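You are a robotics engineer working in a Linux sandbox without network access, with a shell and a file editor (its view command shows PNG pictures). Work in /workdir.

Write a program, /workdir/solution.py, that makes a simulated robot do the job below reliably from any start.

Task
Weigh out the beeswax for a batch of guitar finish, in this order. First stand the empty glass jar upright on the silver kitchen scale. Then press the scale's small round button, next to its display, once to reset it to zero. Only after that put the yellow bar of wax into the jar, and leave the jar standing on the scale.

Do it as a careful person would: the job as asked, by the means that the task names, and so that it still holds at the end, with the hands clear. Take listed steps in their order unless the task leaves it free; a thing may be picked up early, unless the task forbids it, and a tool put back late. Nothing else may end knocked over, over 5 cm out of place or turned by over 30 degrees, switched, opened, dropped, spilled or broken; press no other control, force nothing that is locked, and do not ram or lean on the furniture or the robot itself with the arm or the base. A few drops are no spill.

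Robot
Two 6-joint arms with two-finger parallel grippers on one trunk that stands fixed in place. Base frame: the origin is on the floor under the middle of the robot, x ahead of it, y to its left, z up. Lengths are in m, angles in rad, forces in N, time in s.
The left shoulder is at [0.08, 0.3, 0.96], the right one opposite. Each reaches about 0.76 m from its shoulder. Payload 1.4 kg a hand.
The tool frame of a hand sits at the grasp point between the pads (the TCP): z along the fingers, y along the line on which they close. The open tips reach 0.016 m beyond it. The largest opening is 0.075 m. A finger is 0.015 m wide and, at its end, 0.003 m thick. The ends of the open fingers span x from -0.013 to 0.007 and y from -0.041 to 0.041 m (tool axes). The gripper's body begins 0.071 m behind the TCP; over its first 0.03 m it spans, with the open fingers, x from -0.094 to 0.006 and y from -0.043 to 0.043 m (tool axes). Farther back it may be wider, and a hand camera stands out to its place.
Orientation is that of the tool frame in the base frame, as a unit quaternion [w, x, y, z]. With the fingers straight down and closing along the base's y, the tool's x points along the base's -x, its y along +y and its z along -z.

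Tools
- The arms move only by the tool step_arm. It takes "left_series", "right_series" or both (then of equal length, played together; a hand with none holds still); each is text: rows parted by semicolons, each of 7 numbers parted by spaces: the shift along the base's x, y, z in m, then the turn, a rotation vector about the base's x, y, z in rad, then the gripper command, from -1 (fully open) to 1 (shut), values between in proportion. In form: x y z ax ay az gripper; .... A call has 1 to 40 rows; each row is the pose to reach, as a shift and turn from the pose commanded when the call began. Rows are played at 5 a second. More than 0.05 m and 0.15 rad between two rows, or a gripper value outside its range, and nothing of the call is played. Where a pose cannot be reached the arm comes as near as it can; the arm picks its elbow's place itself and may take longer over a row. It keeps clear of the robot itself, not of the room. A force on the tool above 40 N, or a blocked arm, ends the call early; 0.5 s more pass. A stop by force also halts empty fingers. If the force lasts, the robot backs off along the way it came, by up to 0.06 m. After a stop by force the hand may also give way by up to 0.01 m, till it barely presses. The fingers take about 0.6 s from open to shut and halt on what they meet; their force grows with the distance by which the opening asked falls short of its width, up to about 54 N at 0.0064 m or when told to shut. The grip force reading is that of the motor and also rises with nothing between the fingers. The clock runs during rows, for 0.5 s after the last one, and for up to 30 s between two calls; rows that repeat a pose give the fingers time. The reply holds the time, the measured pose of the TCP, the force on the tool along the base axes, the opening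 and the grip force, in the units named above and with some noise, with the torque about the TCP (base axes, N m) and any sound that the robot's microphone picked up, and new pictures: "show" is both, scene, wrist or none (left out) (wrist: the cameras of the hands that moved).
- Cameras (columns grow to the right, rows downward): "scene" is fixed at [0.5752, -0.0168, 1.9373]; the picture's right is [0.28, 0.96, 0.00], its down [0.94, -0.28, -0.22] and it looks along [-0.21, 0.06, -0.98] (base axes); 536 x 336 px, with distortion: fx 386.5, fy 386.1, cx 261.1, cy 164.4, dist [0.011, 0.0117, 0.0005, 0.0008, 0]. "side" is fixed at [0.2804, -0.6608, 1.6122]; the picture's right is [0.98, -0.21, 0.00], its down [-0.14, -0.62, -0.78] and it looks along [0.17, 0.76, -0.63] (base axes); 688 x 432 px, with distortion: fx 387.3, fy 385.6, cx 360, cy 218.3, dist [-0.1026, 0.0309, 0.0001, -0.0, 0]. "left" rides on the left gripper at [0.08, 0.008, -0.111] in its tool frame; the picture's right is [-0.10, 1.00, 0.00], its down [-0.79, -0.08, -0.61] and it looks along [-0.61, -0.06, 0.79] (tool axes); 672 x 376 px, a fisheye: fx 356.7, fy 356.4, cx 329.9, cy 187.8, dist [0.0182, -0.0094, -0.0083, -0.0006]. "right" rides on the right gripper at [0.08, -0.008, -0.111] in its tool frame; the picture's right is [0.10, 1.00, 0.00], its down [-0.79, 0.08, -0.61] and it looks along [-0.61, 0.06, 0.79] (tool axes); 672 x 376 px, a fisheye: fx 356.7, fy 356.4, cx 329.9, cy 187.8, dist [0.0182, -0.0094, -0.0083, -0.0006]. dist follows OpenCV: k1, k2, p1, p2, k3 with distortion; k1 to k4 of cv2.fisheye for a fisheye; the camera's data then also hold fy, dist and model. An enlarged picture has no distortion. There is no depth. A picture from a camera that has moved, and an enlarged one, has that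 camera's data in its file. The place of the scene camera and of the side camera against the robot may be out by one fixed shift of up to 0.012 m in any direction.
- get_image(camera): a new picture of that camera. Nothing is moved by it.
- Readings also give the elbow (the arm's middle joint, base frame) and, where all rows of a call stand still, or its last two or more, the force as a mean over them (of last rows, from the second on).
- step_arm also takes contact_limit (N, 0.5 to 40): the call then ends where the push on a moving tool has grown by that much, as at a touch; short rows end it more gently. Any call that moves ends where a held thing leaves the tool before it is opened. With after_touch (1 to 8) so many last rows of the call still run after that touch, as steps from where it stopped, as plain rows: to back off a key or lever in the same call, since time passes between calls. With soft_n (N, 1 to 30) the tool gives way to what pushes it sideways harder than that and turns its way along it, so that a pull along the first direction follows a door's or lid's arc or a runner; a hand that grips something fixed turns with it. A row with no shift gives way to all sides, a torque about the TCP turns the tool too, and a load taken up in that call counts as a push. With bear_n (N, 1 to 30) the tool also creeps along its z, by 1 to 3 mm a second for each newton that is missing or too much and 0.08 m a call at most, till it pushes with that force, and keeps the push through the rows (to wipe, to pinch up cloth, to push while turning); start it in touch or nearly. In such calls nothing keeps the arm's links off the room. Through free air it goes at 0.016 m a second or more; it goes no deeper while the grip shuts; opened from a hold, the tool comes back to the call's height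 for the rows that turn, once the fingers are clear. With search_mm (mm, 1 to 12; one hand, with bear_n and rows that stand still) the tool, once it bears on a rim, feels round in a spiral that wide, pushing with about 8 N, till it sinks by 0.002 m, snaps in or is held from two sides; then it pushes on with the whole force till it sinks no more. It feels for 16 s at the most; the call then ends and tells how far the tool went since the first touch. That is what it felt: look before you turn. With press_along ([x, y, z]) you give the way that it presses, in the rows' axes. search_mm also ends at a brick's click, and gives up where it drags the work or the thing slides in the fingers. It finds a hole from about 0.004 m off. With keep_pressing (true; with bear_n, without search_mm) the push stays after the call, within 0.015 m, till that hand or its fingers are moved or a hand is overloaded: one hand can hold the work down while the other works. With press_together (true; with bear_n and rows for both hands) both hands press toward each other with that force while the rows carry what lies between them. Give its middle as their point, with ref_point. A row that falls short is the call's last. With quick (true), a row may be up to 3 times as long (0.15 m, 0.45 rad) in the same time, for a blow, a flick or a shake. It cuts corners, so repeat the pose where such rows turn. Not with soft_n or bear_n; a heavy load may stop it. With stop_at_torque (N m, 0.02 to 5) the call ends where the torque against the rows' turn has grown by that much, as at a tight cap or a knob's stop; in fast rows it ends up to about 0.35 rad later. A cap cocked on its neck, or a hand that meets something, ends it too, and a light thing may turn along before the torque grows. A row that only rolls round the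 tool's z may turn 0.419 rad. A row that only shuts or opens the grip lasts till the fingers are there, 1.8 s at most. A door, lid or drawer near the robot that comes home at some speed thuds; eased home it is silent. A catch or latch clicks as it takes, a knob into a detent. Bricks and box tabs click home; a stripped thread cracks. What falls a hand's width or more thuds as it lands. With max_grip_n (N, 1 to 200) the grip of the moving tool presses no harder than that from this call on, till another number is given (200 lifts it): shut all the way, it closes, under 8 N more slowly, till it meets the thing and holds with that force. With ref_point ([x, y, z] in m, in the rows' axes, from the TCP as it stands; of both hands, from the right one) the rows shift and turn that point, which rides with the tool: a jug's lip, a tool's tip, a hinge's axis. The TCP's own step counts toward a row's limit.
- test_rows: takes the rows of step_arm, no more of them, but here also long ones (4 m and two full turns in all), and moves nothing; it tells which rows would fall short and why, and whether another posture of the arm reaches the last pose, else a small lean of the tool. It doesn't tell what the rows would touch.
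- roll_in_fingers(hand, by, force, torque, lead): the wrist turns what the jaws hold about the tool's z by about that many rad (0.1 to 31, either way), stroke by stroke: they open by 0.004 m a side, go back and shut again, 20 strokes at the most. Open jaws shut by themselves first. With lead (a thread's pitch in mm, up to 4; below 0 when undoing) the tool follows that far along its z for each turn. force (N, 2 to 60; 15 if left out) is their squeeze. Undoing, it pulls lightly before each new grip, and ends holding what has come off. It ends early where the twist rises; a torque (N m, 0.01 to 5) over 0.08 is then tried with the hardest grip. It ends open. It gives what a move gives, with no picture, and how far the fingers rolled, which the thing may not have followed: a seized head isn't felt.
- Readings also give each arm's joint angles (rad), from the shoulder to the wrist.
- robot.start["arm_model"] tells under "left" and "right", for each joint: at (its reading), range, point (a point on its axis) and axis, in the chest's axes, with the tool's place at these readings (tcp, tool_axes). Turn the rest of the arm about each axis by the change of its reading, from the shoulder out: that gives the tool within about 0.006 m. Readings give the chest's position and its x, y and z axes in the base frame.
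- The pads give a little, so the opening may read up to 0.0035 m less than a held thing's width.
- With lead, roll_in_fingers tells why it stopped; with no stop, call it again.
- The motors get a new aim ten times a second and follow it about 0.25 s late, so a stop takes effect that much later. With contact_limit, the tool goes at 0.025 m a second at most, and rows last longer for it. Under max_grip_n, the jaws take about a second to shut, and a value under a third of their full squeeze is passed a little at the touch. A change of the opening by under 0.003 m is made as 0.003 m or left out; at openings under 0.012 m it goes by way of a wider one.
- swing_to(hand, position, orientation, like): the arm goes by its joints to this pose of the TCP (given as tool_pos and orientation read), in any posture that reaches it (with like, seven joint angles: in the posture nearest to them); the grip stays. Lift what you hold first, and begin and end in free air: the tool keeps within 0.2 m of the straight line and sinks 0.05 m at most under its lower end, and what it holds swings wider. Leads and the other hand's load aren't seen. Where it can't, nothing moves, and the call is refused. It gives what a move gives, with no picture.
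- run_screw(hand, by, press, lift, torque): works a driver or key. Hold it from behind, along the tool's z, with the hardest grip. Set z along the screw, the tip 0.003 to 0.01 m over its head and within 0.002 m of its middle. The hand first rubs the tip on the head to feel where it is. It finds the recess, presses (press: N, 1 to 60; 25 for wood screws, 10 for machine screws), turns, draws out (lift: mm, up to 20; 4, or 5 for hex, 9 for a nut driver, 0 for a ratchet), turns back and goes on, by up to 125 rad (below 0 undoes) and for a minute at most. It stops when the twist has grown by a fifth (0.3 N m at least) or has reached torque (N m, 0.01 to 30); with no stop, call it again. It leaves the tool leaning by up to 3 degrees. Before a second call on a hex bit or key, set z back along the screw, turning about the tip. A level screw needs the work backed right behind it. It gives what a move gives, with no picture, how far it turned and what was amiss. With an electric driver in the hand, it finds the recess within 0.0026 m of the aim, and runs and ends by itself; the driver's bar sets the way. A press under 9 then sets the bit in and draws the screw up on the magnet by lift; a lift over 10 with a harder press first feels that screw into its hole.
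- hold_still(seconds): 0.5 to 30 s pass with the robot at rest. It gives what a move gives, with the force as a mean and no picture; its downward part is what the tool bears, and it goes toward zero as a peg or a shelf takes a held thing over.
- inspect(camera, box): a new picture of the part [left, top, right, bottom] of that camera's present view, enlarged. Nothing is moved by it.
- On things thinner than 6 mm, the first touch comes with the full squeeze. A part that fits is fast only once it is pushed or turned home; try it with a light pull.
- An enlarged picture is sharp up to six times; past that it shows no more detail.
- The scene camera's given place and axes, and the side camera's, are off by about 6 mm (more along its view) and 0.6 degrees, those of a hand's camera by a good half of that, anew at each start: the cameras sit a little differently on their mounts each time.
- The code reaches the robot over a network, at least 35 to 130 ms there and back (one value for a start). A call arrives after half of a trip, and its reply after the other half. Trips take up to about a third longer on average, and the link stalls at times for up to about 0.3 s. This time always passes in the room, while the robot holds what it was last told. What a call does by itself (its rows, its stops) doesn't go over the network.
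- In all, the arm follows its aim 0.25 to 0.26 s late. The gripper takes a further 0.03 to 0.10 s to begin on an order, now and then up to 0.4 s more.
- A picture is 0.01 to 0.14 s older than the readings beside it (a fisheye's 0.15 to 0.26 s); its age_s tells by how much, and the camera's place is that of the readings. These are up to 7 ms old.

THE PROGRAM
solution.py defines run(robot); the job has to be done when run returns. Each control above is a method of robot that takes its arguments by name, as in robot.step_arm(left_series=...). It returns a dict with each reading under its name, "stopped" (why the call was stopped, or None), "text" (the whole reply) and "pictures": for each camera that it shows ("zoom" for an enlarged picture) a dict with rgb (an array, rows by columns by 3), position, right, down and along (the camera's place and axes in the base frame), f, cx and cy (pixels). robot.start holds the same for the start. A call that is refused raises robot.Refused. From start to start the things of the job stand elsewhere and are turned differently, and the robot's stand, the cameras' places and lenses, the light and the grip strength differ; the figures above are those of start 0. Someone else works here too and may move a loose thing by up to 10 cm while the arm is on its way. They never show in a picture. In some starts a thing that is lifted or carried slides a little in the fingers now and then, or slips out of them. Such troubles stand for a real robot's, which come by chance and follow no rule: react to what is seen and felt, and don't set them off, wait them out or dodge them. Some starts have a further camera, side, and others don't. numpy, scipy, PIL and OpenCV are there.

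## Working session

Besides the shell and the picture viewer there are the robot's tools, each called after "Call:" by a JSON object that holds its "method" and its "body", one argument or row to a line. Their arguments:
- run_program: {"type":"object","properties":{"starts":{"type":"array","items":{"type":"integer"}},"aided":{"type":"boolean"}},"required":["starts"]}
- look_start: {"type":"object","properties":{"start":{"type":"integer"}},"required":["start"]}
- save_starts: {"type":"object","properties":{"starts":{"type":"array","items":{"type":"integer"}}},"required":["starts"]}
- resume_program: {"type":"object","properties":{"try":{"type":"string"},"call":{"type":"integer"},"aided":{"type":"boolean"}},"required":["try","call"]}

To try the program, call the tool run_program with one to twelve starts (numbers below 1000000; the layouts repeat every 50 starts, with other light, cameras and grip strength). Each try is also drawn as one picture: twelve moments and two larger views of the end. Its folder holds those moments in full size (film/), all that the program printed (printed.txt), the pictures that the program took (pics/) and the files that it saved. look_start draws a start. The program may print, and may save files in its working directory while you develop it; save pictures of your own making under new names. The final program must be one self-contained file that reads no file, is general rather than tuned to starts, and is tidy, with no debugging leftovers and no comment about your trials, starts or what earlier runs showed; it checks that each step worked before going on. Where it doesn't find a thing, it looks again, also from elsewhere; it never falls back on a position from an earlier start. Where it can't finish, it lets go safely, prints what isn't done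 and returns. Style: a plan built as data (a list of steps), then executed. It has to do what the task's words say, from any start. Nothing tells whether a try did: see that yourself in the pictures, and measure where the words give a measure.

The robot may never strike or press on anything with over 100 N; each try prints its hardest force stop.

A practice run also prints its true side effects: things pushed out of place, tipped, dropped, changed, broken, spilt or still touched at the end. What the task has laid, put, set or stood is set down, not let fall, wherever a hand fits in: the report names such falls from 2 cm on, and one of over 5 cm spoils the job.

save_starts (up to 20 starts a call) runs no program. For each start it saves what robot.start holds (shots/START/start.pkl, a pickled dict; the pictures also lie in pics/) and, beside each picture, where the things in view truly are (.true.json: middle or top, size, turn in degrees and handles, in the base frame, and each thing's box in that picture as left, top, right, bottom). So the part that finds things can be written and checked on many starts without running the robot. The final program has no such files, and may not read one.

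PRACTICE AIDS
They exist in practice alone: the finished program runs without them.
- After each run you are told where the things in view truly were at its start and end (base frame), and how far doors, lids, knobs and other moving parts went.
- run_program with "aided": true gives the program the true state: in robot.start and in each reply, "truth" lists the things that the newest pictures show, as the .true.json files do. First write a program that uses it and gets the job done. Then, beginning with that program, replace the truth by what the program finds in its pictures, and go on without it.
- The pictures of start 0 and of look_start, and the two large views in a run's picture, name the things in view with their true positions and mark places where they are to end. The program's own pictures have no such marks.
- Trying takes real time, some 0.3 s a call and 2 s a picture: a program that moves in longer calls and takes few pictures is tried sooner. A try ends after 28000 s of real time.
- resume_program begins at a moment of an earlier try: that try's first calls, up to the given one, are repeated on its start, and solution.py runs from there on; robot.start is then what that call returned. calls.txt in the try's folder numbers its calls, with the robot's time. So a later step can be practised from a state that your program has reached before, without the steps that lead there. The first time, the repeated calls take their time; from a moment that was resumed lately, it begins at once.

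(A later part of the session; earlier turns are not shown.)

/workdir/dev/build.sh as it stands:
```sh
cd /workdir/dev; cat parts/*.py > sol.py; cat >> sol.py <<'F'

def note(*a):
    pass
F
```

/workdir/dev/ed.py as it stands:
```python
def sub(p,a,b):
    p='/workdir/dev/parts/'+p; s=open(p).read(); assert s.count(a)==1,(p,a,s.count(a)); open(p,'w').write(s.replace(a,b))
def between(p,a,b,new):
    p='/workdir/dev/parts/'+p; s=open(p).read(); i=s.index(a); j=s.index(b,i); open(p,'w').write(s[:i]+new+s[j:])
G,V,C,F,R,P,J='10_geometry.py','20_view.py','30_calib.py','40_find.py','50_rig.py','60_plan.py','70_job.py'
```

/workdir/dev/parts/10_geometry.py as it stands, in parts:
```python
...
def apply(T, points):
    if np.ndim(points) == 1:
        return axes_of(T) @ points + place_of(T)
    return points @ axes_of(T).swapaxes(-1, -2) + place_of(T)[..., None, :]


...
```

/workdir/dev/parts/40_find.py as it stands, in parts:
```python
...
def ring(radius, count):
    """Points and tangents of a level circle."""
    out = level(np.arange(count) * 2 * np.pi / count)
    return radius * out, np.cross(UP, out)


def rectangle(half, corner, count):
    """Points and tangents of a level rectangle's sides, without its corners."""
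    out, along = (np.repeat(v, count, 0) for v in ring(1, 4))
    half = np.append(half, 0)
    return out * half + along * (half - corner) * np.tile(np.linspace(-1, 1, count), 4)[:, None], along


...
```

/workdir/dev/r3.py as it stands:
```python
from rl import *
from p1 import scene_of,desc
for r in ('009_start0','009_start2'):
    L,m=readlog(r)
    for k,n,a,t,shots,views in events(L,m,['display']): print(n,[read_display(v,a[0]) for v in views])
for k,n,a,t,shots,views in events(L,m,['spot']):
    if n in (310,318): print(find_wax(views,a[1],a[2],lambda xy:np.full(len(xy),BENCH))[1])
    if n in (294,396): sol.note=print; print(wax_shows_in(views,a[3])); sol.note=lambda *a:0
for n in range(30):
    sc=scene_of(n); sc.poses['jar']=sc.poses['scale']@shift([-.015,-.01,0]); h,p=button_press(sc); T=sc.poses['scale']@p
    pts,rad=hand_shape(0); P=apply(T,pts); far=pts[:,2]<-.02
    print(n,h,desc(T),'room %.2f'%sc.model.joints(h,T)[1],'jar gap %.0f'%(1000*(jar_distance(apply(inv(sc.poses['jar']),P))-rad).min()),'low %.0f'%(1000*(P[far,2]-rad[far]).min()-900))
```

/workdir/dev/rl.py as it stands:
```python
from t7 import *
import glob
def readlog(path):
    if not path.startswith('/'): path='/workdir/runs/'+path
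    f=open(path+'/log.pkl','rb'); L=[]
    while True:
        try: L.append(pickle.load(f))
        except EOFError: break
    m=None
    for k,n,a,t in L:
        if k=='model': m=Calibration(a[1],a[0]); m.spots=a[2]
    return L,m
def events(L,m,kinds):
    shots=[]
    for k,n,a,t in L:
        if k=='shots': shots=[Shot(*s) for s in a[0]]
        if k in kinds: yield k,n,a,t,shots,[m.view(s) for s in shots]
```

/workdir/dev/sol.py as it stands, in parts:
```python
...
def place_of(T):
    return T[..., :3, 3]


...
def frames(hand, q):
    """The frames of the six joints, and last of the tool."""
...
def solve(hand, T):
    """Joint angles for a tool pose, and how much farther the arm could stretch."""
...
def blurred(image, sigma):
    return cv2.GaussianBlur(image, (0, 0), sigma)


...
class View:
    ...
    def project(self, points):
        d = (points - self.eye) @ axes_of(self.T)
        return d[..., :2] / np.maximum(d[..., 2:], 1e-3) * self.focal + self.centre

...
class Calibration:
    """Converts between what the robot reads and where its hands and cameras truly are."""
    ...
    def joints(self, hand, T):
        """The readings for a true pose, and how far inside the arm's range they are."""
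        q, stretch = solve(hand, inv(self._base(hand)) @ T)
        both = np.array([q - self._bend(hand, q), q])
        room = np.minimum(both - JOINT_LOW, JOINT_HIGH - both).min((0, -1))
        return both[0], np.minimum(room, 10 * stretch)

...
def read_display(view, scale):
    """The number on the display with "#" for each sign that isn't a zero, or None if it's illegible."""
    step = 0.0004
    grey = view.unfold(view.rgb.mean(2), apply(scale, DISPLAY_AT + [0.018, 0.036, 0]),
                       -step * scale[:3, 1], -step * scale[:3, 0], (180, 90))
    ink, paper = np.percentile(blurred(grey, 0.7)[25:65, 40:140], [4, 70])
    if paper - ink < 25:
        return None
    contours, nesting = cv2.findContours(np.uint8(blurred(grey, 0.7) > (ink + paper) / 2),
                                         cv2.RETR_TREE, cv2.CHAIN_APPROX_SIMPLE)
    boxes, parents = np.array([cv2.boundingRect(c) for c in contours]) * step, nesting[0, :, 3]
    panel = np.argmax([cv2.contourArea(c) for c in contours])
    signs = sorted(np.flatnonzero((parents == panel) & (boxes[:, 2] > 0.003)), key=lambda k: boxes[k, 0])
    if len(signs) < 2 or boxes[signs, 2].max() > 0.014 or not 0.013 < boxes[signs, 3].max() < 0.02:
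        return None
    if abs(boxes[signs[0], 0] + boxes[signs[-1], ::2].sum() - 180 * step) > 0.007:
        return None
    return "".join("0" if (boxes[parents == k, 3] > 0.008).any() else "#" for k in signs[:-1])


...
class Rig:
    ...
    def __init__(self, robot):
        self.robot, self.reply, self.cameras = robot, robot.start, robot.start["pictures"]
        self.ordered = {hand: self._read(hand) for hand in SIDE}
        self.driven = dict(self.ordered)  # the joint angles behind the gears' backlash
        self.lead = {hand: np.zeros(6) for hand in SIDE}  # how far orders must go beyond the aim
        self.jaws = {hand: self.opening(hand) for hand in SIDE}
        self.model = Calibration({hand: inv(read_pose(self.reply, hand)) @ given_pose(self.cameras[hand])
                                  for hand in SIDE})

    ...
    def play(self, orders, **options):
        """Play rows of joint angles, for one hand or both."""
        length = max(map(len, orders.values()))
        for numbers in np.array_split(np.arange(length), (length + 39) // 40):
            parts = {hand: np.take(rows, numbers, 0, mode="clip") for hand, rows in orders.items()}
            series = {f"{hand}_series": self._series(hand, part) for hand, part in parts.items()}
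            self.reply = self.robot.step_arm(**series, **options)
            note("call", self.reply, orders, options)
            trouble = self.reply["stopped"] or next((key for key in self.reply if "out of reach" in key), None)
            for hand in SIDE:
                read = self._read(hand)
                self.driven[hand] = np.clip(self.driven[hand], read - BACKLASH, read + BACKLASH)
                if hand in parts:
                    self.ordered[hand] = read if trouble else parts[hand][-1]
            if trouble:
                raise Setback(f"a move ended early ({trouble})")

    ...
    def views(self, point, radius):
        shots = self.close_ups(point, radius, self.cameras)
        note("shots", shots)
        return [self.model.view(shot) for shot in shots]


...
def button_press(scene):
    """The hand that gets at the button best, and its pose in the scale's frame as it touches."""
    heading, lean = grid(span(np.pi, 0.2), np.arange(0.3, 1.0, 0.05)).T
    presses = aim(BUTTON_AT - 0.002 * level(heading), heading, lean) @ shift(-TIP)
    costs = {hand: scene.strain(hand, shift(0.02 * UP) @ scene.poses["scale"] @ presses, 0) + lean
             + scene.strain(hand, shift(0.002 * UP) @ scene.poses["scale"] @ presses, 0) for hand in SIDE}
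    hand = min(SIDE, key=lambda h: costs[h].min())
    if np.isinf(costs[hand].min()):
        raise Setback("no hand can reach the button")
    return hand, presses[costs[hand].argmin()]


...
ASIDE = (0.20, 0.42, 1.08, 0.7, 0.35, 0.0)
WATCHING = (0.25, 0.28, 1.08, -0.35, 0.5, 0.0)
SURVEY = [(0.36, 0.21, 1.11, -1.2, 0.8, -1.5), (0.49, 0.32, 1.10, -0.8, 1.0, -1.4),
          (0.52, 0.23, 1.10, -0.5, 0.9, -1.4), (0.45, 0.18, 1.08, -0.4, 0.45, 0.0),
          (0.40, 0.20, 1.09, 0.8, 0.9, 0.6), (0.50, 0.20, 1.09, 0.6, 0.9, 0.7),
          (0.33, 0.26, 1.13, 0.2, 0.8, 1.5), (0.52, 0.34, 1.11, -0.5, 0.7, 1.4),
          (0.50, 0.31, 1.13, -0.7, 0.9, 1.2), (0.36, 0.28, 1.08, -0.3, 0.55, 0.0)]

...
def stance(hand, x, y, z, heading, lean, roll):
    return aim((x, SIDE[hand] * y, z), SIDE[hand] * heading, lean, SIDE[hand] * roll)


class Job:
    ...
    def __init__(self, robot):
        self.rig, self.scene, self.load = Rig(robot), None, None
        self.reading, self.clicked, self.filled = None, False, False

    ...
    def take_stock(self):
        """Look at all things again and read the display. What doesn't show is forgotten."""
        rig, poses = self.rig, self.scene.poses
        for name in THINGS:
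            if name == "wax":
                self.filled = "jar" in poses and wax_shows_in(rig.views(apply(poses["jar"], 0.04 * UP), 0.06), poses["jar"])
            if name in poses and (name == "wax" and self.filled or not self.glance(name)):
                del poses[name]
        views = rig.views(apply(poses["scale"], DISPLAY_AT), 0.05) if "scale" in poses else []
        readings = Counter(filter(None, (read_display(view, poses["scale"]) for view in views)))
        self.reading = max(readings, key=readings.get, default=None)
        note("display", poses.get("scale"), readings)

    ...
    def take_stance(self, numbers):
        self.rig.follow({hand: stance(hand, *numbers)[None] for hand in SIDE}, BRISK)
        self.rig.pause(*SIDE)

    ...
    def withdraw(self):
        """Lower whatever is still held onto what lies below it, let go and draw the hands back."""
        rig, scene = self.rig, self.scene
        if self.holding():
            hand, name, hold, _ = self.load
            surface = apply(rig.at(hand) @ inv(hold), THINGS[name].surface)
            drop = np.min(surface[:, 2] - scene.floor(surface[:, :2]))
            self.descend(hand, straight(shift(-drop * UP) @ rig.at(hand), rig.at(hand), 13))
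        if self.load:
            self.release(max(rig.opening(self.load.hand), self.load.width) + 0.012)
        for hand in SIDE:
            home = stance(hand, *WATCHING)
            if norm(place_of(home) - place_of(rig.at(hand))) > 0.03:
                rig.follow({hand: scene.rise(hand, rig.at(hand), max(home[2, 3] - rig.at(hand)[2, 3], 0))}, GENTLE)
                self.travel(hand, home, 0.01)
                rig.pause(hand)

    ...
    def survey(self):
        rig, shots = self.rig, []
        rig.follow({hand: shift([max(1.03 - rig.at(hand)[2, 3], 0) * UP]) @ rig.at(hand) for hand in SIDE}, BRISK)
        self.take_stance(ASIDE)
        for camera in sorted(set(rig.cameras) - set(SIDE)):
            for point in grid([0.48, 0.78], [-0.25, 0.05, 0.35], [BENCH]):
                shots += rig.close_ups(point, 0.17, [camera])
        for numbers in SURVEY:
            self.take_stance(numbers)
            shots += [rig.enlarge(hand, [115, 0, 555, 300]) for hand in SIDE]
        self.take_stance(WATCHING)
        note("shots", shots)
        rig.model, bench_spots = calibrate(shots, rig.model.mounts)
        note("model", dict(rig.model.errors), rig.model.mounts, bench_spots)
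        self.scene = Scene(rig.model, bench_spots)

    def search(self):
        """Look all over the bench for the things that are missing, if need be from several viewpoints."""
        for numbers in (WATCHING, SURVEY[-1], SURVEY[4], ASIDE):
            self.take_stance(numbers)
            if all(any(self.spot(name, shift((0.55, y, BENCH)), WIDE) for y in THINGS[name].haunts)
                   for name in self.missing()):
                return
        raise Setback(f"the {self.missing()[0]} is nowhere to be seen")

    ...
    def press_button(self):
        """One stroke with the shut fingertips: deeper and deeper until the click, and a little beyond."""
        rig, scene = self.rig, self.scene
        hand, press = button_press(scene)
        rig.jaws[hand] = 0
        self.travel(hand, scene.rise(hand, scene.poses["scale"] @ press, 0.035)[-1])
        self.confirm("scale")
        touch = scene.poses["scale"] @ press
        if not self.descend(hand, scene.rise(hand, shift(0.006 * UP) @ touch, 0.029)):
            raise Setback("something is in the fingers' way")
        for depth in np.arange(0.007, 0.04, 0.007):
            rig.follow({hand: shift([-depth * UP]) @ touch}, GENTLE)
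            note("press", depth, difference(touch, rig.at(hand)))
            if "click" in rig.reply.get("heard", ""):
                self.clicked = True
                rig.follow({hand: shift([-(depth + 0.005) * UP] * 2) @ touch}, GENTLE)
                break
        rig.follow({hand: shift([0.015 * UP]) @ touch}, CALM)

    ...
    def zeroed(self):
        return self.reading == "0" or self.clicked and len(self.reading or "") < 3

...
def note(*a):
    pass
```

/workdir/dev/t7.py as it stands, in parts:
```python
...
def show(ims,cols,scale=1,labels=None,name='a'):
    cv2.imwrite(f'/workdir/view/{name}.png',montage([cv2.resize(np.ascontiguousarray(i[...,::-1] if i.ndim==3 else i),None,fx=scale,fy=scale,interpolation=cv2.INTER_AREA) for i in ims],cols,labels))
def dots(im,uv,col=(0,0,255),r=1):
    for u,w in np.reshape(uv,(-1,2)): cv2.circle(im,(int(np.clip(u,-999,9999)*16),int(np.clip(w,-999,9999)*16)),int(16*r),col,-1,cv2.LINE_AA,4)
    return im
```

```bash
cd /workdir/dev; cat > r4.py <<'E'
from rl import *
L,m=readlog(sys.argv[1]); ims=[]
for k,n,a,t,shots,views in events(L,m,['spot']):
    if n in map(int,sys.argv[2:]):
        T=a[3]
        for s,v in zip(shots,views):
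            im=np.uint8(v.rgb); print(s.camera,{k:v for k,v in s.picture.items() if k!='rgb'},im.shape)
            if a[0]=='scale': P=np.vstack([rectangle(SCALE_HALF,.02,12)[0],rectangle(DISPLAY_HALF,0,6)[0]+DISPLAY_AT,ring(.009,12)[0]+BUTTON_AT])
            elif a[0]=='jar': P=np.vstack([ring(JAR_RADIUS,36)[0]+z*UP for z in (0,JAR_HEIGHT)])
            else: P=THINGS['wax'].surface
            dots(im,v.project(apply(T,P)),r=1.5); ims.append(cv2.resize(im,None,fx=400/max(im.shape),fy=400/max(im.shape),interpolation=cv2.INTER_AREA))
show(ims,4)
E
python3 r4.py 009_start0 62 66 165
```

```text
scene {'position': array([ 0.6, -0. ,  1.9]), 'right': array([0.3, 1. , 0. ]), 'down': array([ 0.9, -0.3, -0.2]), 'along': array([-0.2,  0.1, -1. ]), 'f': 565.9, 'cx': 269.7, 'cy': 81.1, 'age_s': 0.031} (332, 536, 3)
right {'position': array([ 0.1, -0.3,  1.1]), 'right': array([-0.4,  0.9, -0. ]), 'down': array([0.4, 0.2, 0.9]), 'along': array([ 0.8,  0.4, -0.4]), 'f': 437.8, 'cx': 169.5, 'cy': 335.4, 'age_s': 0.163} (672, 672, 3)
left {'position': array([0.1, 0.3, 1.1]), 'right': array([0.4, 0.9, 0. ]), 'down': array([ 0.3, -0.2,  0.9]), 'along': array([ 0.8, -0.4, -0.4]), 'f': 425.2, 'cx': 519.9, 'cy': 335.4, 'age_s': 0.191} (672, 672, 3)
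side {'position': array([ 0.3, -0.7,  1.6]), 'right': array([ 1. , -0.2,  0. ]), 'down': array([-0.1, -0.6, -0.8]), 'along': array([ 0.2,  0.8, -0.6]), 'f': 594.4, 'cx': 270.0, 'cy': 155.8, 'age_s': 0.014} (433, 688, 3)
scene {'position': array([ 0.6, -0. ,  1.9]), 'right': array([0.3, 1. , 0. ]), 'down': array([ 0.9, -0.3, -0.2]), 'along': array([-0.2,  0.1, -1. ]), 'f': 1088.0, 'cx': 275.2, 'cy': -35.7, 'age_s': 0.038} (332, 536, 3)
right {'position': array([ 0.1, -0.3,  1.1]), 'right': array([-0.4,  0.9, -0. ]), 'down': array([0.4, 0.2, 0.9]), 'along': array([ 0.8,  0.4, -0.4]), 'f': 1123.3, 'cx': 43.0, 'cy': 322.1, 'age_s': 0.169} (672, 672, 3)
left {'position': array([0.1, 0.3, 1.1]), 'right': array([0.4, 0.9, 0. ]), 'down': array([ 0.3, -0.2,  0.9]), 'along': array([ 0.8, -0.4, -0.4]), 'f': 1101.1, 'cx': 668.1, 'cy': 331.4, 'age_s': 0.198} (672, 672, 3)
side {'position': array([ 0.3, -0.7,  1.6]), 'right': array([ 1. , -0.2,  0. ]), 'down': array([-0.1, -0.6, -0.8]), 'along': array([ 0.2,  0.8, -0.6]), 'f': 1351.6, 'cx': 191.6, 'cy': 96.5, 'age_s': 0.021} (433, 688, 3)
scene {'position': array([ 0.6, -0. ,  1.9]), 'right': array([0.3, 1. , 0. ]), 'down': array([ 0.9, -0.3, -0.2]), 'along': array([-0.2,  0.1, -1. ]), 'f': 1886.0, 'cx': 297.7, 'cy': -168.9, 'age_s': 0.027} (332, 536, 3)
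right {'position': array([ 0.1, -0.3,  1.1]), 'right': array([-0.4,  0.9, -0. ]), 'down': array([0.4, 0.2, 0.9]), 'along': array([ 0.8,  0.4, -0.4]), 'f': 1955.9, 'cx': -154.8, 'cy': 120.9, 'age_s': 0.192} (672, 672, 3)
left {'position': array([0.1, 0.3, 1.1]), 'right': array([0.4, 0.9, 0. ]), 'down': array([ 0.3, -0.2,  0.9]), 'along': array([ 0.8, -0.4, -0.4]), 'f': 1892.0, 'cx': 928.0, 'cy': 130.0, 'age_s': 0.21} (672, 672, 3)
side {'position': array([ 0.3, -0.7,  1.6]), 'right': array([ 1. , -0.2,  0. ]), 'down': array([-0.1, -0.6, -0.8]), 'along': array([ 0.2,  0.8, -0.6]), 'f': 2340.3, 'cx': 85.7, 'cy': 99.0, 'age_s': 0.044} (433, 688, 3)
```

View /workdir/view/a.png

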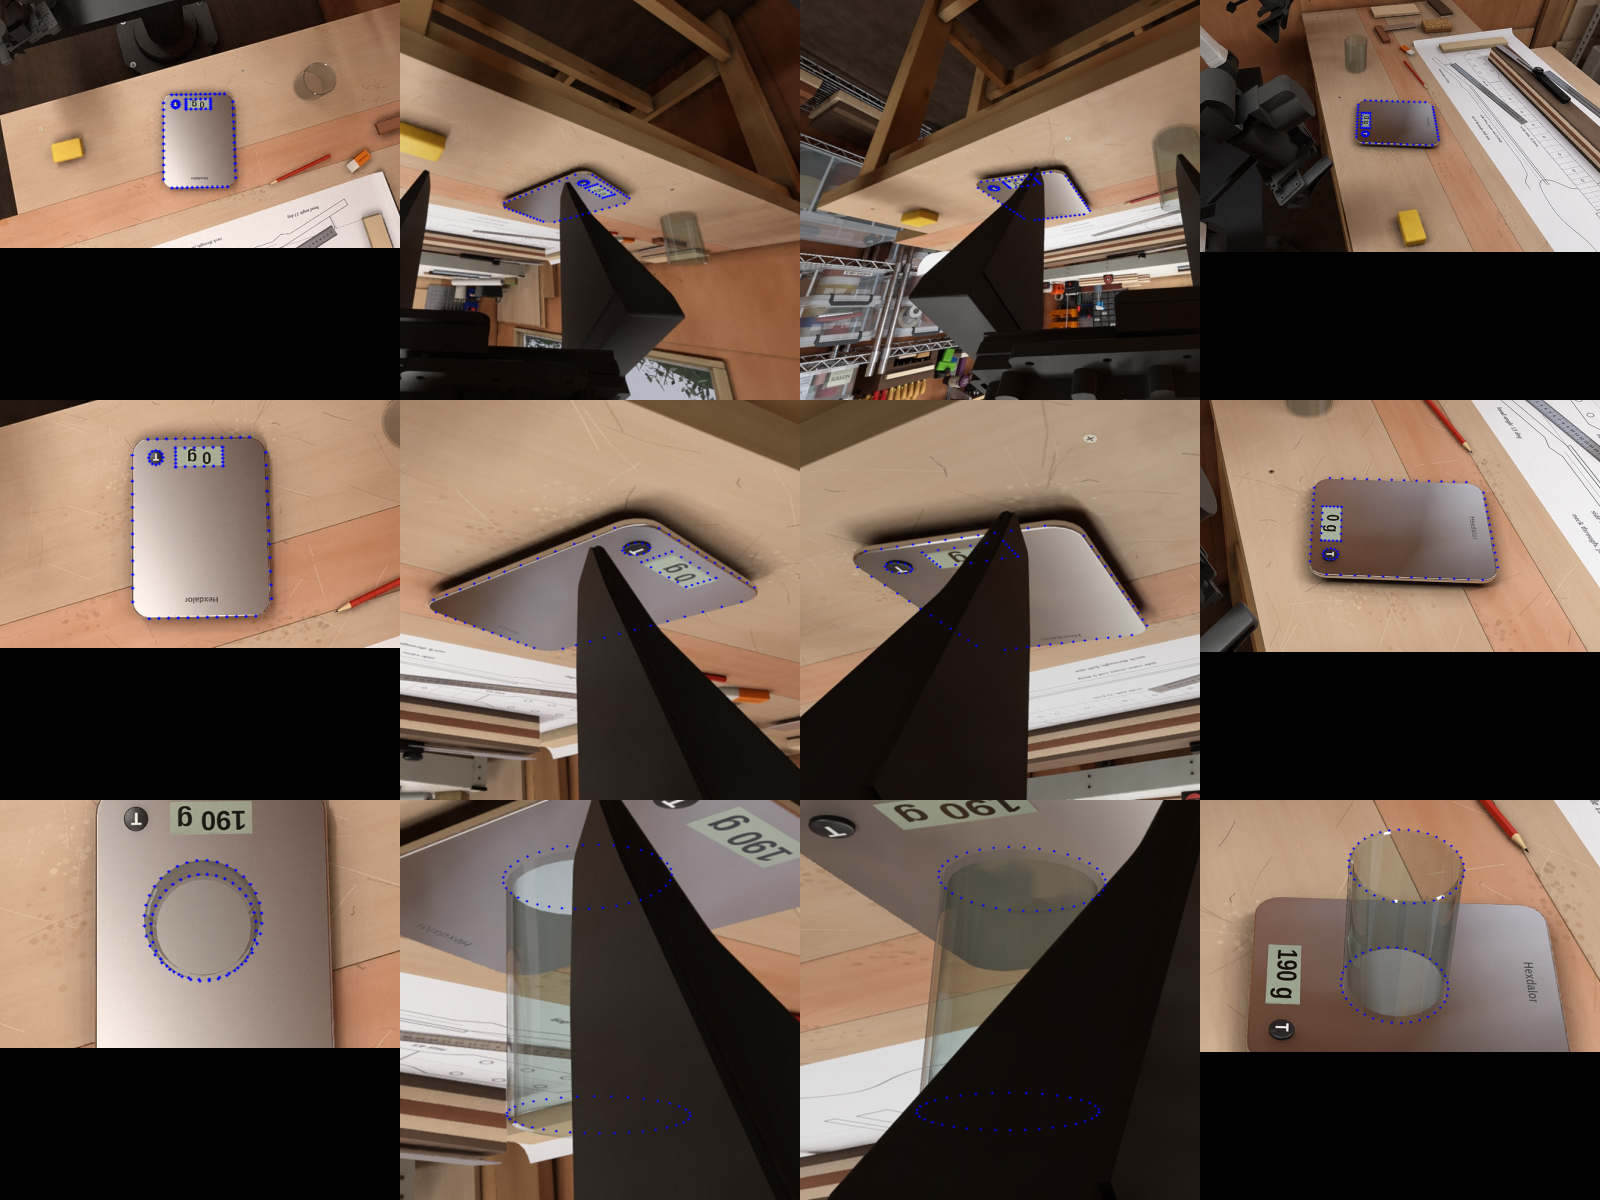

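```bash
cd /workdir/dev; python3 - <<'E'
from ed import *
between(F,'    ink, paper =','''    return "".join''','''    ink, paper = np.percentile(grey[25:65, 40:140], [4, 70])
    contours, nesting = cv2.findContours(np.uint8(grey < (ink + paper) / 2), cv2.RETR_CCOMP, cv2.CHAIN_APPROX_SIMPLE)
    if paper - ink < 25 or not contours:
        return None
    left, _, width, height = np.transpose([cv2.boundingRect(contour) for contour in contours]) * step
    around = nesting[0, :, 3]
    signs = np.flatnonzero((around < 0) & (np.abs(width - 0.01) < 0.003) & (np.abs(height - 0.015) < 0.003))
    signs = signs[left[signs].argsort()]
    if len(signs) < 2 or abs(left[signs[0]] + (left + width)[signs[-1]] - 180 * step) > 0.007:
        return None
''')
sub(F,'(boxes[parents == k, 3] > 0.008)','(height[around == k] > 0.009)')
sub(F,'''-step * scale[:3, 0], (180, 90))
''','''-step * scale[:3, 0], (180, 90))
    grey = blurred(grey, 0.7)
''')
sub(P,'presses, 0) + lean\n','presses, 0) + lean / 2\n')
sub(J,'WATCHING = (0.25, 0.28, 1.08, -0.35, 0.5, 0.0)','WATCHING = (0.26, 0.28, 1.17, -0.35, 0.8, 0.0)')
sub(J,'-0.3, 0.55, 0.0)]','-0.3, 0.55, 0.0), WATCHING]\nABOVE_ALL = 1.08')
sub(J,'''        self.take_stance(WATCHING)
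        note("shots"''','''        note("shots"''')
sub(J,'SURVEY[-1], SURVEY[4]','SURVEY[-2], SURVEY[4]')
sub(J,'max(home[2, 3] - rig','max(ABOVE_ALL - rig')
E
sh build.sh; python3 r3.py | head -13; python3 -c "
from sol import *
print(Calibration({}).joints('left',stance('left',*WATCHING)))
print([place_of(f).round(3) for f in frames('left',solve('left',stance('left',*WATCHING))[0])])"
```

```text
96 ['0', None, None, '0']
173 ['##0', None, '##0', '##0']
177 ['##0', None, '##0', '##0']
181 ['##0', None, '##0', '##0']
185 ['##0', None, '##0', '##0']
96 ['0', None, '0', '0']
173 ['##0', None, '##0', None]
177 ['##0', None, '##0', '###']
213 ['0', None, '0', '#']
217 ['0', None, '0', '#']
290 ['0', None, '0', '#']
392 ['##', None, '##', None]
inside []
(array([-0.0893349 , -0.51339079,  1.51747992,  1.37897265,  1.25894765,
       -0.31642823]), np.float64(0.1537509543564486))
[array([0.06, 0.3 , 0.96]), array([0.08 , 0.302, 0.96 ]), array([-0.048,  0.29 ,  1.19 ]), array([0.126, 0.306, 1.372]), array([0.177, 0.31 , 1.318]), array([0.177, 0.31 , 1.318]), array([0.26, 0.28, 1.17])]
```

```bash
cd /workdir/dev; python3 - <<'E'
from ed import *
sub(J,'self.reading, self.clicked, self.filled = None, False, False','self.pressed = self.tared = self.filled = False')
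sub(J,'''        self.reading = max(readings, key=readings.get, default=None)
''','''        reading = max(readings, key=readings.get, default="")
        if self.pressed and (reading == "0" or "click" in rig.sounds and len(reading) < 3):
            self.tared = True
''')
sub(J,'''        return self.reading == "0" or self.clicked and len(self.reading or "") < 3''','        return self.tared')
sub(J,'''            if "click" in rig.reply.get("heard", ""):
                self.clicked = True
''','''            if "click" in rig.sounds:
''')
sub(J,'''        for depth in np.arange(0.007''','''        self.pressed, rig.sounds = True, ""
        for depth in np.arange(0.007''')
sub(R,'''            trouble =''','''            self.sounds += self.reply.get("heard", "")
            trouble =''')
sub(R,'''        self.model = Cal''','''        self.sounds = ""
        self.model = Cal''')
E
sh build.sh
```

```text
(no output)
```

Call:
{"method": "run_program", "body": {
  "starts": [0,1,3,5,9,14],
  "aided": true
}}

```text
start 0: the program ran to its end; ended at 303 s after 409 calls; force stops 0; side effects: none; picture: runs/010_start0/film.png
truly, at the start (base frame, m): brush jar middle [0.494, 0.294, 0.955], turned 92.0 degrees; kitchen scale middle [0.544, -0.006, 0.909], turned -105.0 degrees; kitchen scale tare button middle [0.447, -0.036, 0.919], slid to -0.0 (shut 0.0, open 0.002); beeswax bar middle [0.48, -0.313, 0.912], turned -92.0 degrees; pencil middle [0.68, 0.207, 0.904], turned -82.0 degrees; try square middle [0.712, 0.483, 0.908], turned -88.0 degrees; eraser middle [0.7, 0.35, 0.906], turned -70.0 degrees
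truly, at the end (base frame, m): brush jar middle [0.53, -0.003, 0.973], turned 74.0 degrees; kitchen scale middle [0.544, -0.006, 0.909], turned -105.0 degrees; kitchen scale tare button middle [0.447, -0.036, 0.919], slid to -0.0 (shut 0.0, open 0.002); beeswax bar middle [0.534, -0.001, 0.957], turned 51.0 degrees
truly, parts that move: kitchen scale tare button slides from 0 (shut) to 2 (open) mm: -0 at the start, -0 to 2 on the way, -0 at the end
Setback (lower the wax into the jar): a move ended early (stopped in row 6 (right hand): the held thing left the tool; the commanded pose is now the measured one)
Done: the jar stands on the zeroed scale, with the wax in it.

start 1: the program ran to its end; ended at 270 s after 375 calls; force stops 0; side effects: none; picture: runs/010_start1/film.png
truly, at the start (base frame, m): brush jar middle [0.53, 0.27, 0.955], turned 108.0 degrees; kitchen scale middle [0.543, -0.14, 0.909], turned -113.0 degrees; kitchen scale tare button middle [0.442, -0.157, 0.919], slid to -0.0 (shut 0.0, open 0.002); beeswax bar middle [0.487, -0.304, 0.912], turned 176.0 degrees; try square middle [0.662, 0.433, 0.908], turned -88.0 degrees; eraser middle [0.65, 0.3, 0.906], turned -70.0 degrees; pencil middle [0.63, 0.157, 0.904], turned -82.0 degrees
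truly, at the end (base frame, m): brush jar middle [0.543, -0.141, 0.973], turned 84.0 degrees; kitchen scale middle [0.543, -0.14, 0.909], turned -113.0 degrees; kitchen scale tare button middle [0.442, -0.157, 0.919], slid to -0.0 (shut 0.0, open 0.002); beeswax bar middle [0.536, -0.138, 0.957], turned 162.0 degrees
truly, parts that move: kitchen scale tare button slides from 0 (shut) to 2 (open) mm: -0 at the start, -0 to 2 on the way, -0 at the end; bevel locking knob turns from 0 (shut) to 120 (open) degrees: 0 at the start, 0 to 0 on the way, 0 at the end; bevel tongue turns from 0 (shut) to 175 (open) degrees: 9 at the start, 9 to 9 on the way, 9 at the end
Done: the jar stands on the zeroed scale, with the wax in it.

start 3: the program ran to its end; ended at 319 s after 420 calls; force stops 0; side effects: none; picture: runs/010_start3/film.png
truly, at the start (base frame, m): brush jar middle [0.573, 0.175, 0.955], turned 106.0 degrees; kitchen scale middle [0.62, -0.05, 0.909], turned -90.0 degrees; kitchen scale tare button middle [0.534, -0.105, 0.919], slid to -0.0 (shut 0.0, open 0.002); beeswax bar middle [0.634, -0.214, 0.912], turned 66.0 degrees; try square middle [0.762, 0.433, 0.908], turned -88.0 degrees; eraser middle [0.75, 0.3, 0.906], turned -70.0 degrees; pencil middle [0.73, 0.157, 0.904], turned -82.0 degrees
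truly, at the end (base frame, m): brush jar middle [0.598, -0.064, 0.973], turned 75.0 degrees; kitchen scale middle [0.62, -0.05, 0.909], turned -90.0 degrees; kitchen scale tare button middle [0.534, -0.105, 0.919], slid to -0.0 (shut 0.0, open 0.002); beeswax bar middle [0.602, -0.058, 0.957], turned -122.0 degrees
truly, parts that move: kitchen scale tare button slides from 0 (shut) to 2 (open) mm: -0 at the start, -0 to 2 on the way, -0 at the end
Setback (lower the wax into the jar): something is in the fingers' way
Done: the jar stands on the zeroed scale, with the wax in it.

start 5: the program ran to its end; ended at 334 s after 420 calls; force stops 0; side effects: none; picture: runs/010_start5/film.png
truly, at the start (base frame, m): brush jar middle [0.374, 0.236, 0.955], turned -35.0 degrees; kitchen scale middle [0.441, -0.061, 0.909], turned -57.0 degrees; kitchen scale tare button middle [0.399, -0.154, 0.919], slid to -0.0 (shut 0.0, open 0.002); beeswax bar middle [0.497, -0.352, 0.912], turned -135.0 degrees; try square middle [0.662, 0.433, 0.908], turned -88.0 degrees; eraser middle [0.65, 0.3, 0.906], turned -70.0 degrees; pencil middle [0.63, 0.157, 0.904], turned -82.0 degrees
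truly, at the end (base frame, m): brush jar middle [0.442, -0.064, 0.973], turned -65.0 degrees; kitchen scale middle [0.441, -0.061, 0.909], turned -57.0 degrees; kitchen scale tare button middle [0.399, -0.154, 0.919], slid to -0.0 (shut 0.0, open 0.002); beeswax bar middle [0.442, -0.062, 0.957], turned 126.0 degrees
truly, parts that move: kitchen scale tare button slides from 0 (shut) to 2 (open) mm: -0 at the start, -0 to 2 on the way, -0 at the end
Setback (lower the wax into the jar): a move ended early (stopped in row 6 (right hand): the held thing left the tool; the commanded pose is now the measured one)
Setback (lower the wax into the jar): a move ended early (stopped in row 7 (right hand): the held thing left the tool; the commanded pose is now the measured one)
Done: the jar stands on the zeroed scale, with the wax in it.

start 9: the program ran to its end; ended at 268 s after 368 calls; force stops 0; side effects: none; picture: runs/010_start9/film.png
truly, at the start (base frame, m): brush jar middle [0.507, 0.163, 0.955], turned 75.0 degrees; kitchen scale middle [0.611, -0.179, 0.909], turned -88.0 degrees; kitchen scale tare button middle [0.527, -0.238, 0.919], slid to -0.0 (shut 0.0, open 0.002); beeswax bar middle [0.562, -0.319, 0.912], turned 6.0 degrees; try square middle [0.762, 0.333, 0.908], turned -88.0 degrees
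truly, at the end (base frame, m): brush jar middle [0.605, -0.178, 0.973], turned 79.0 degrees; kitchen scale middle [0.611, -0.179, 0.909], turned -88.0 degrees; kitchen scale tare button middle [0.527, -0.238, 0.919], slid to -0.0 (shut 0.0, open 0.002); beeswax bar middle [0.608, -0.177, 0.957], turned -173.0 degrees
truly, parts that move: kitchen scale tare button slides from 0 (shut) to 2 (open) mm: -0 at the start, -0 to 2 on the way, -0 at the end
Done: the jar stands on the zeroed scale, with the wax in it.

start 14: the program ran to its end; ended at 349 s after 471 calls; force stops 0; side effects: none; picture: runs/010_start14/film.png
truly, at the start (base frame, m): brush jar middle [0.552, 0.167, 0.955], turned -51.0 degrees; kitchen scale middle [0.668, -0.021, 0.909], turned -88.0 degrees; kitchen scale tare button middle [0.584, -0.079, 0.919], slid to -0.0 (shut 0.0, open 0.002); beeswax bar middle [0.445, -0.208, 0.912], turned -155.0 degrees; pencil middle [0.73, 0.257, 0.904], turned -82.0 degrees
truly, at the end (base frame, m): brush jar middle [0.648, -0.023, 0.973], turned -98.0 degrees; kitchen scale middle [0.668, -0.021, 0.909], turned -88.0 degrees; kitchen scale tare button middle [0.584, -0.079, 0.919], slid to -0.0 (shut 0.0, open 0.002); beeswax bar middle [0.643, -0.028, 0.957], turned -147.0 degrees
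truly, parts that move: kitchen scale tare button slides from 0 (shut) to 2 (open) mm: -0 at the start, -0 to 1.9 on the way, -0 at the end; bevel locking knob turns from 0 (shut) to 120 (open) degrees: 0 at the start, 0 to 0 on the way, 0 at the end
Setback (zero the scale): something is in the fingers' way
Setback (lower the wax into the jar): the wax won't go all the way down
Done: the jar stands on the zeroed scale, with the wax in it.
```

```bash
cd /workdir; cat > dev/sb.sh <<'E'
# usage: sb.sh run before after
grep -v "shots\|route\|edges\|\] wax \|follow " /workdir/runs/$1/log.txt | sed 's/dq\[[^]]*\] //g; s/  */ /g' | grep -B${2:-12} -A${3:-6} "setback" | cut -c1-190
E
sh dev/sb.sh 010_start0 12 16; echo; sh dev/sb.sh 010_start5 8 14
```

```text
[312] call t=225.2 r n4 [ 524.6 -300.8 996.1] F[ 5.6 -1.9 3.2] w52.6 g0.0 
[312] settle [ 0.6 -0.2 -1.8 0.1 -0.3 0. ]
[313] call t=226.0 r n1 [ 524.9 -300.7 995.9] F[ 5.5 -0.3 1.3] w52.6 g0.0 
[313] settle [ 0.2 -0.8 -1.6 -0. -0. -0.2]
[314] call t=226.8 r n1 [ 525.2 -300.5 994.2] F[ 9.1 -1.7 3.4] w52.6 g0.2 
[314] settle [-0.1 -0.7 0.1 -0. 0.4 -0.1]
[315] call t=228.2 r n4 [ 525.2 -301.3 975.7] F[ 4.1 -1.1 1.2] w52.6 g0.0 
[315] settle [-0. -1. -1.4 -0.1 0.4 -0.1]
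[316] call t=229.0 r n1 [ 525.2 -302. 974.5] F[ 5. -0.5 2.3] w52.6 g0.0 
[316] settle [-0. -1.1 -0.2 -0.1 0.4 -0.1]
[317] call t=231.6 r n4 [ 524.6 -300.9 974.7] F[-0.3 0. 0.4] w24.4 g31.1 {'max_grip_n': 35} 
[318] call t=234.2 r n7 [ 525.6 -299.8 1004.4] F[-0.7 -0.8 0.3] w0.0 g41.5 stopped in row 6 (right hand): the held thing left the tool; the commanded pose is now the measured one {'stopped i
[318] setback a move ended early (stopped in row 6 (right hand): the held thing left the tool; the commanded pose is now the measured one)
[319] call t=236.0 r n4 [ 525.6 -299.6 1004.3] F[ 0.2 -0.2 0.2] w37.0 g0.0 {'max_grip_n': 35} 
[320] call t=239.2 r n13 [ 524.1 -299.9 1082. ] F[-5.8 0.3 -4.6] w37.0 g0.1 
[321] call t=241.4 r n8 [ 266.5 -276.4 1167.5] F[-0.4 1.2 -2.3] w37.0 g0.0 
[321] settle [-2.5 -1.9 0.6 -0. 0.4 -0.9]
[322] call t=242.4 r n2 [ 266.5 -276.4 1167.5] F[ 0.6 0.9 -1.1] w37.0 g0.1 
[326] spot scale 0.015 ok at [541.8 -5.3 918. ] moved [-0.5 -0.3 0. 0. 0. -0.1] up 0.0 | err [-2.2 0.7 9. ] tilt 0 foot [0.9, 0.918]
[330] spot jar 0.015 ok at [528.2 -2.5 973. ] moved [0. 0. 0. 0. 0. 0.] up 0.0 | err [-1.8 1.5 0. ] tilt 0 foot [0.918, 1.028]
[334] inside []
[338] spot wax 0.015 ok at [ 523.7 -296.5 935. ] moved [ -3. 1.3 -30.2 -0.2 0.7 -0. ] up 0.0 | err [-1.3 0.5 0. ] tilt 90 foot [0.9, 0.97]
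[342] display (Counter({'0': 4}),)
[342] step lower the wax into the jar
[342] carry right cost 8.2 w 0.025
[343] call t=256.4 r n9 [ 522.7 -299.8 1065.4] F[-9.3 1.3 -7.2] w53.1 g0.0 
[343] settle [ 0.3 1.7 -1.2 -0.1 0.3 0.7]
[346] spot wax 0.015 ok at [ 523.7 -296.5 935. ] moved [ 0.1 0.1 -0. 0. 0. 0.3] up 0.0 | err [-1.3 0.5 0. ] tilt 90 foot [0.9, 0.97]
[347] call t=259.1 r n2 [ 523.8 -300.3 1009.7] F[ 0.8 -0.5 0. ] w53.1 g0.1 

[279] call t=213.9 r n1 [ 498.1 -351.8 993.8] F[ 3.8 -1.1 -0.3] w53.4 g0.0 
[279] settle [-0.5 1.2 0.7 0. -0. 0.2]
[280] call t=215.3 r n4 [ 497.7 -351.9 975.6] F[ 5.6 -1.2 4.2] w53.4 g0.0 
[280] settle [-0. 1.4 -1. 0.2 0.1 0.3]
[281] call t=216.1 r n1 [ 497.8 -350.8 975.7] F[ 4.2 -1.6 2.4] w53.4 g0.0 
[281] settle [-0.1 1. -1.1 0.2 0.1 0.2]
[282] call t=218.7 r n4 [ 497.8 -350.9 975.8] F[ 4.6 -0.7 1. ] w24.5 g30.8 {'max_grip_n': 35} 
[283] call t=220.7 r n7 [ 497.3 -351.9 1013. ] F[ 1.3 -0.9 0.3] w0.0 g0.0 stopped in row 6 (right hand): the held thing left the tool; the commanded pose is now the measured one {'stopped in
[283] setback a move ended early (stopped in row 6 (right hand): the held thing left the tool; the commanded pose is now the measured one)
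[284] call t=222.3 r n4 [ 497.2 -352.1 1013. ] F[ 0.6 -0.3 0.3] w37.1 g0.0 {'max_grip_n': 35} 
[285] call t=225.3 r n12 [ 490.6 -351.9 1077.7] F[-1.9 0.7 -2. ] w37.1 g0.1 
[286] call t=227.6 r n8 [ 267.2 -284. 1171.2] F[ 0.3 -0.1 3.4] w37.1 g0.1 
[286] settle [-1.5 2.2 -0.3 0.2 0.8 0.4]
[287] call t=228.6 r n2 [ 267.1 -283.8 1171.2] F[0.8 0.4 1.9] w37.1 g0.1 
[291] spot scale 0.015 ok at [437.2 -60. 918. ] moved [ 0.3 -0.3 0. 0. 0. 0.1] up 0.0 | err [-3.7 1. 9. ] tilt 0 foot [0.9, 0.918]
[295] spot jar 0.015 ok at [438.5 -62.9 973. ] moved [ 0.5 -0.3 0. 0. 0. 0. ] up 0.0 | err [-3.5 0.1 0. ] tilt 0 foot [0.918, 1.028]
[299] inside []
[303] spot wax 0.015 ok at [ 498.7 -352.1 935. ] moved [ -0.5 -0.2 -38.6 0.5 1.2 -0.2] up 0.0 | err [-3.3 0.9 -0. ] tilt 90 foot [0.9, 0.97]
[306] display (Counter({'0': 3}),)
[306] step lower the wax into the jar
[306] carry right cost 4.8 w 0.025
[307] call t=242.7 r n8 [ 491.6 -350.7 1063.3] F[-8.3 1.9 -5.9] w53.0 g0.1 
[307] settle [ 0.4 -2.6 0.8 -0.3 0.3 -0.9]
--
[325] call t=256.3 r n4 [ 498.3 -353.6 972.4] F[ 7.7 -0.9 3. ] w53.0 g0.0 
[325] settle [-0.6 1.2 2.2 0.1 -0.4 0.1]
[326] call t=257.1 r n1 [ 498.3 -353.2 972.3] F[-1.6 0.2 -1.3] w53.0 g0.1 
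[326] settle [-0.5 1.2 2.3 0.1 -0.4 0.1]
[327] call t=257.9 r n1 [ 497.6 -353.8 975.1] F[ 5.8 -0.4 2.3] w53.0 g0.0 
[327] settle [ 0. 0.4 -0.5 -0. 0.1 0.1]
[328] call t=260.7 r n4 [ 497.6 -353.3 974.9] F[ 3.5 -0.6 0.9] w24.5 g30.4 {'max_grip_n': 35} 
[329] call t=263.5 r n7 [ 495.8 -353.8 1017.8] F[-0.2 1.4 -0.2] w0.0 g0.1 stopped in row 7 (right hand): the held thing left the tool; the commanded pose is now the measured one {'stopped in
[329] setback a move ended early (stopped in row 7 (right hand): the held thing left the tool; the commanded pose is now the measured one)
[330] call t=265.1 r n4 [ 495.7 -354. 1017.8] F[-0.1 0.3 0. ] w37.1 g0.1 {'max_grip_n': 35} 
[331] call t=268.1 r n11 [ 490. -353.3 1078.7] F[ 5.1 -0.9 2.7] w37.1 g0.1 
[332] call t=270.3 r n8 [ 266.5 -284.8 1173. ] F[ 0.5 -1.8 2.7] w37.1 g0.0 
[332] settle [-0.8 3. -2.1 0.2 0.5 0.5]
[333] call t=271.3 r n2 [ 266.5 -284.9 1172.7] F[ 0.8 -0.9 2. ] w37.1 g0.0 
[337] spot scale 0.015 ok at [437.2 -59.8 918. ] moved [ 0. 0.3 0. 0. 0. -0.3] up 0.0 | err [-3.7 1.3 9. ] tilt 0 foot [0.9, 0.918]
[341] spot jar 0.015 ok at [438. -62.4 973. ] moved [-0.5 0.5 0. 0. 0. 0. ] up 0.0 | err [-4. 0.6 0. ] tilt 0 foot [0.918, 1.028]
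[345] inside []
[349] spot wax 0.015 ok at [ 481.2 -351.8 935. ] moved [-16.4 0.7 -43.4 0.1 0.9 -1. ] up 0.0 | err [-2.8 1.2 -0. ] tilt 90 foot [0.9, 0.97]
[352] display (Counter({'0': 3}),)
[352] step lower the wax into the jar
[352] carry right cost 4.7 w 0.025
[353] call t=285.8 r n8 [ 473.9 -351.6 1065.9] F[-6.6 1.1 -5.6] w53.0 g0.0 
[353] settle [ 0.9 -1.4 -1.7 0. 0.5 -0.6]
```

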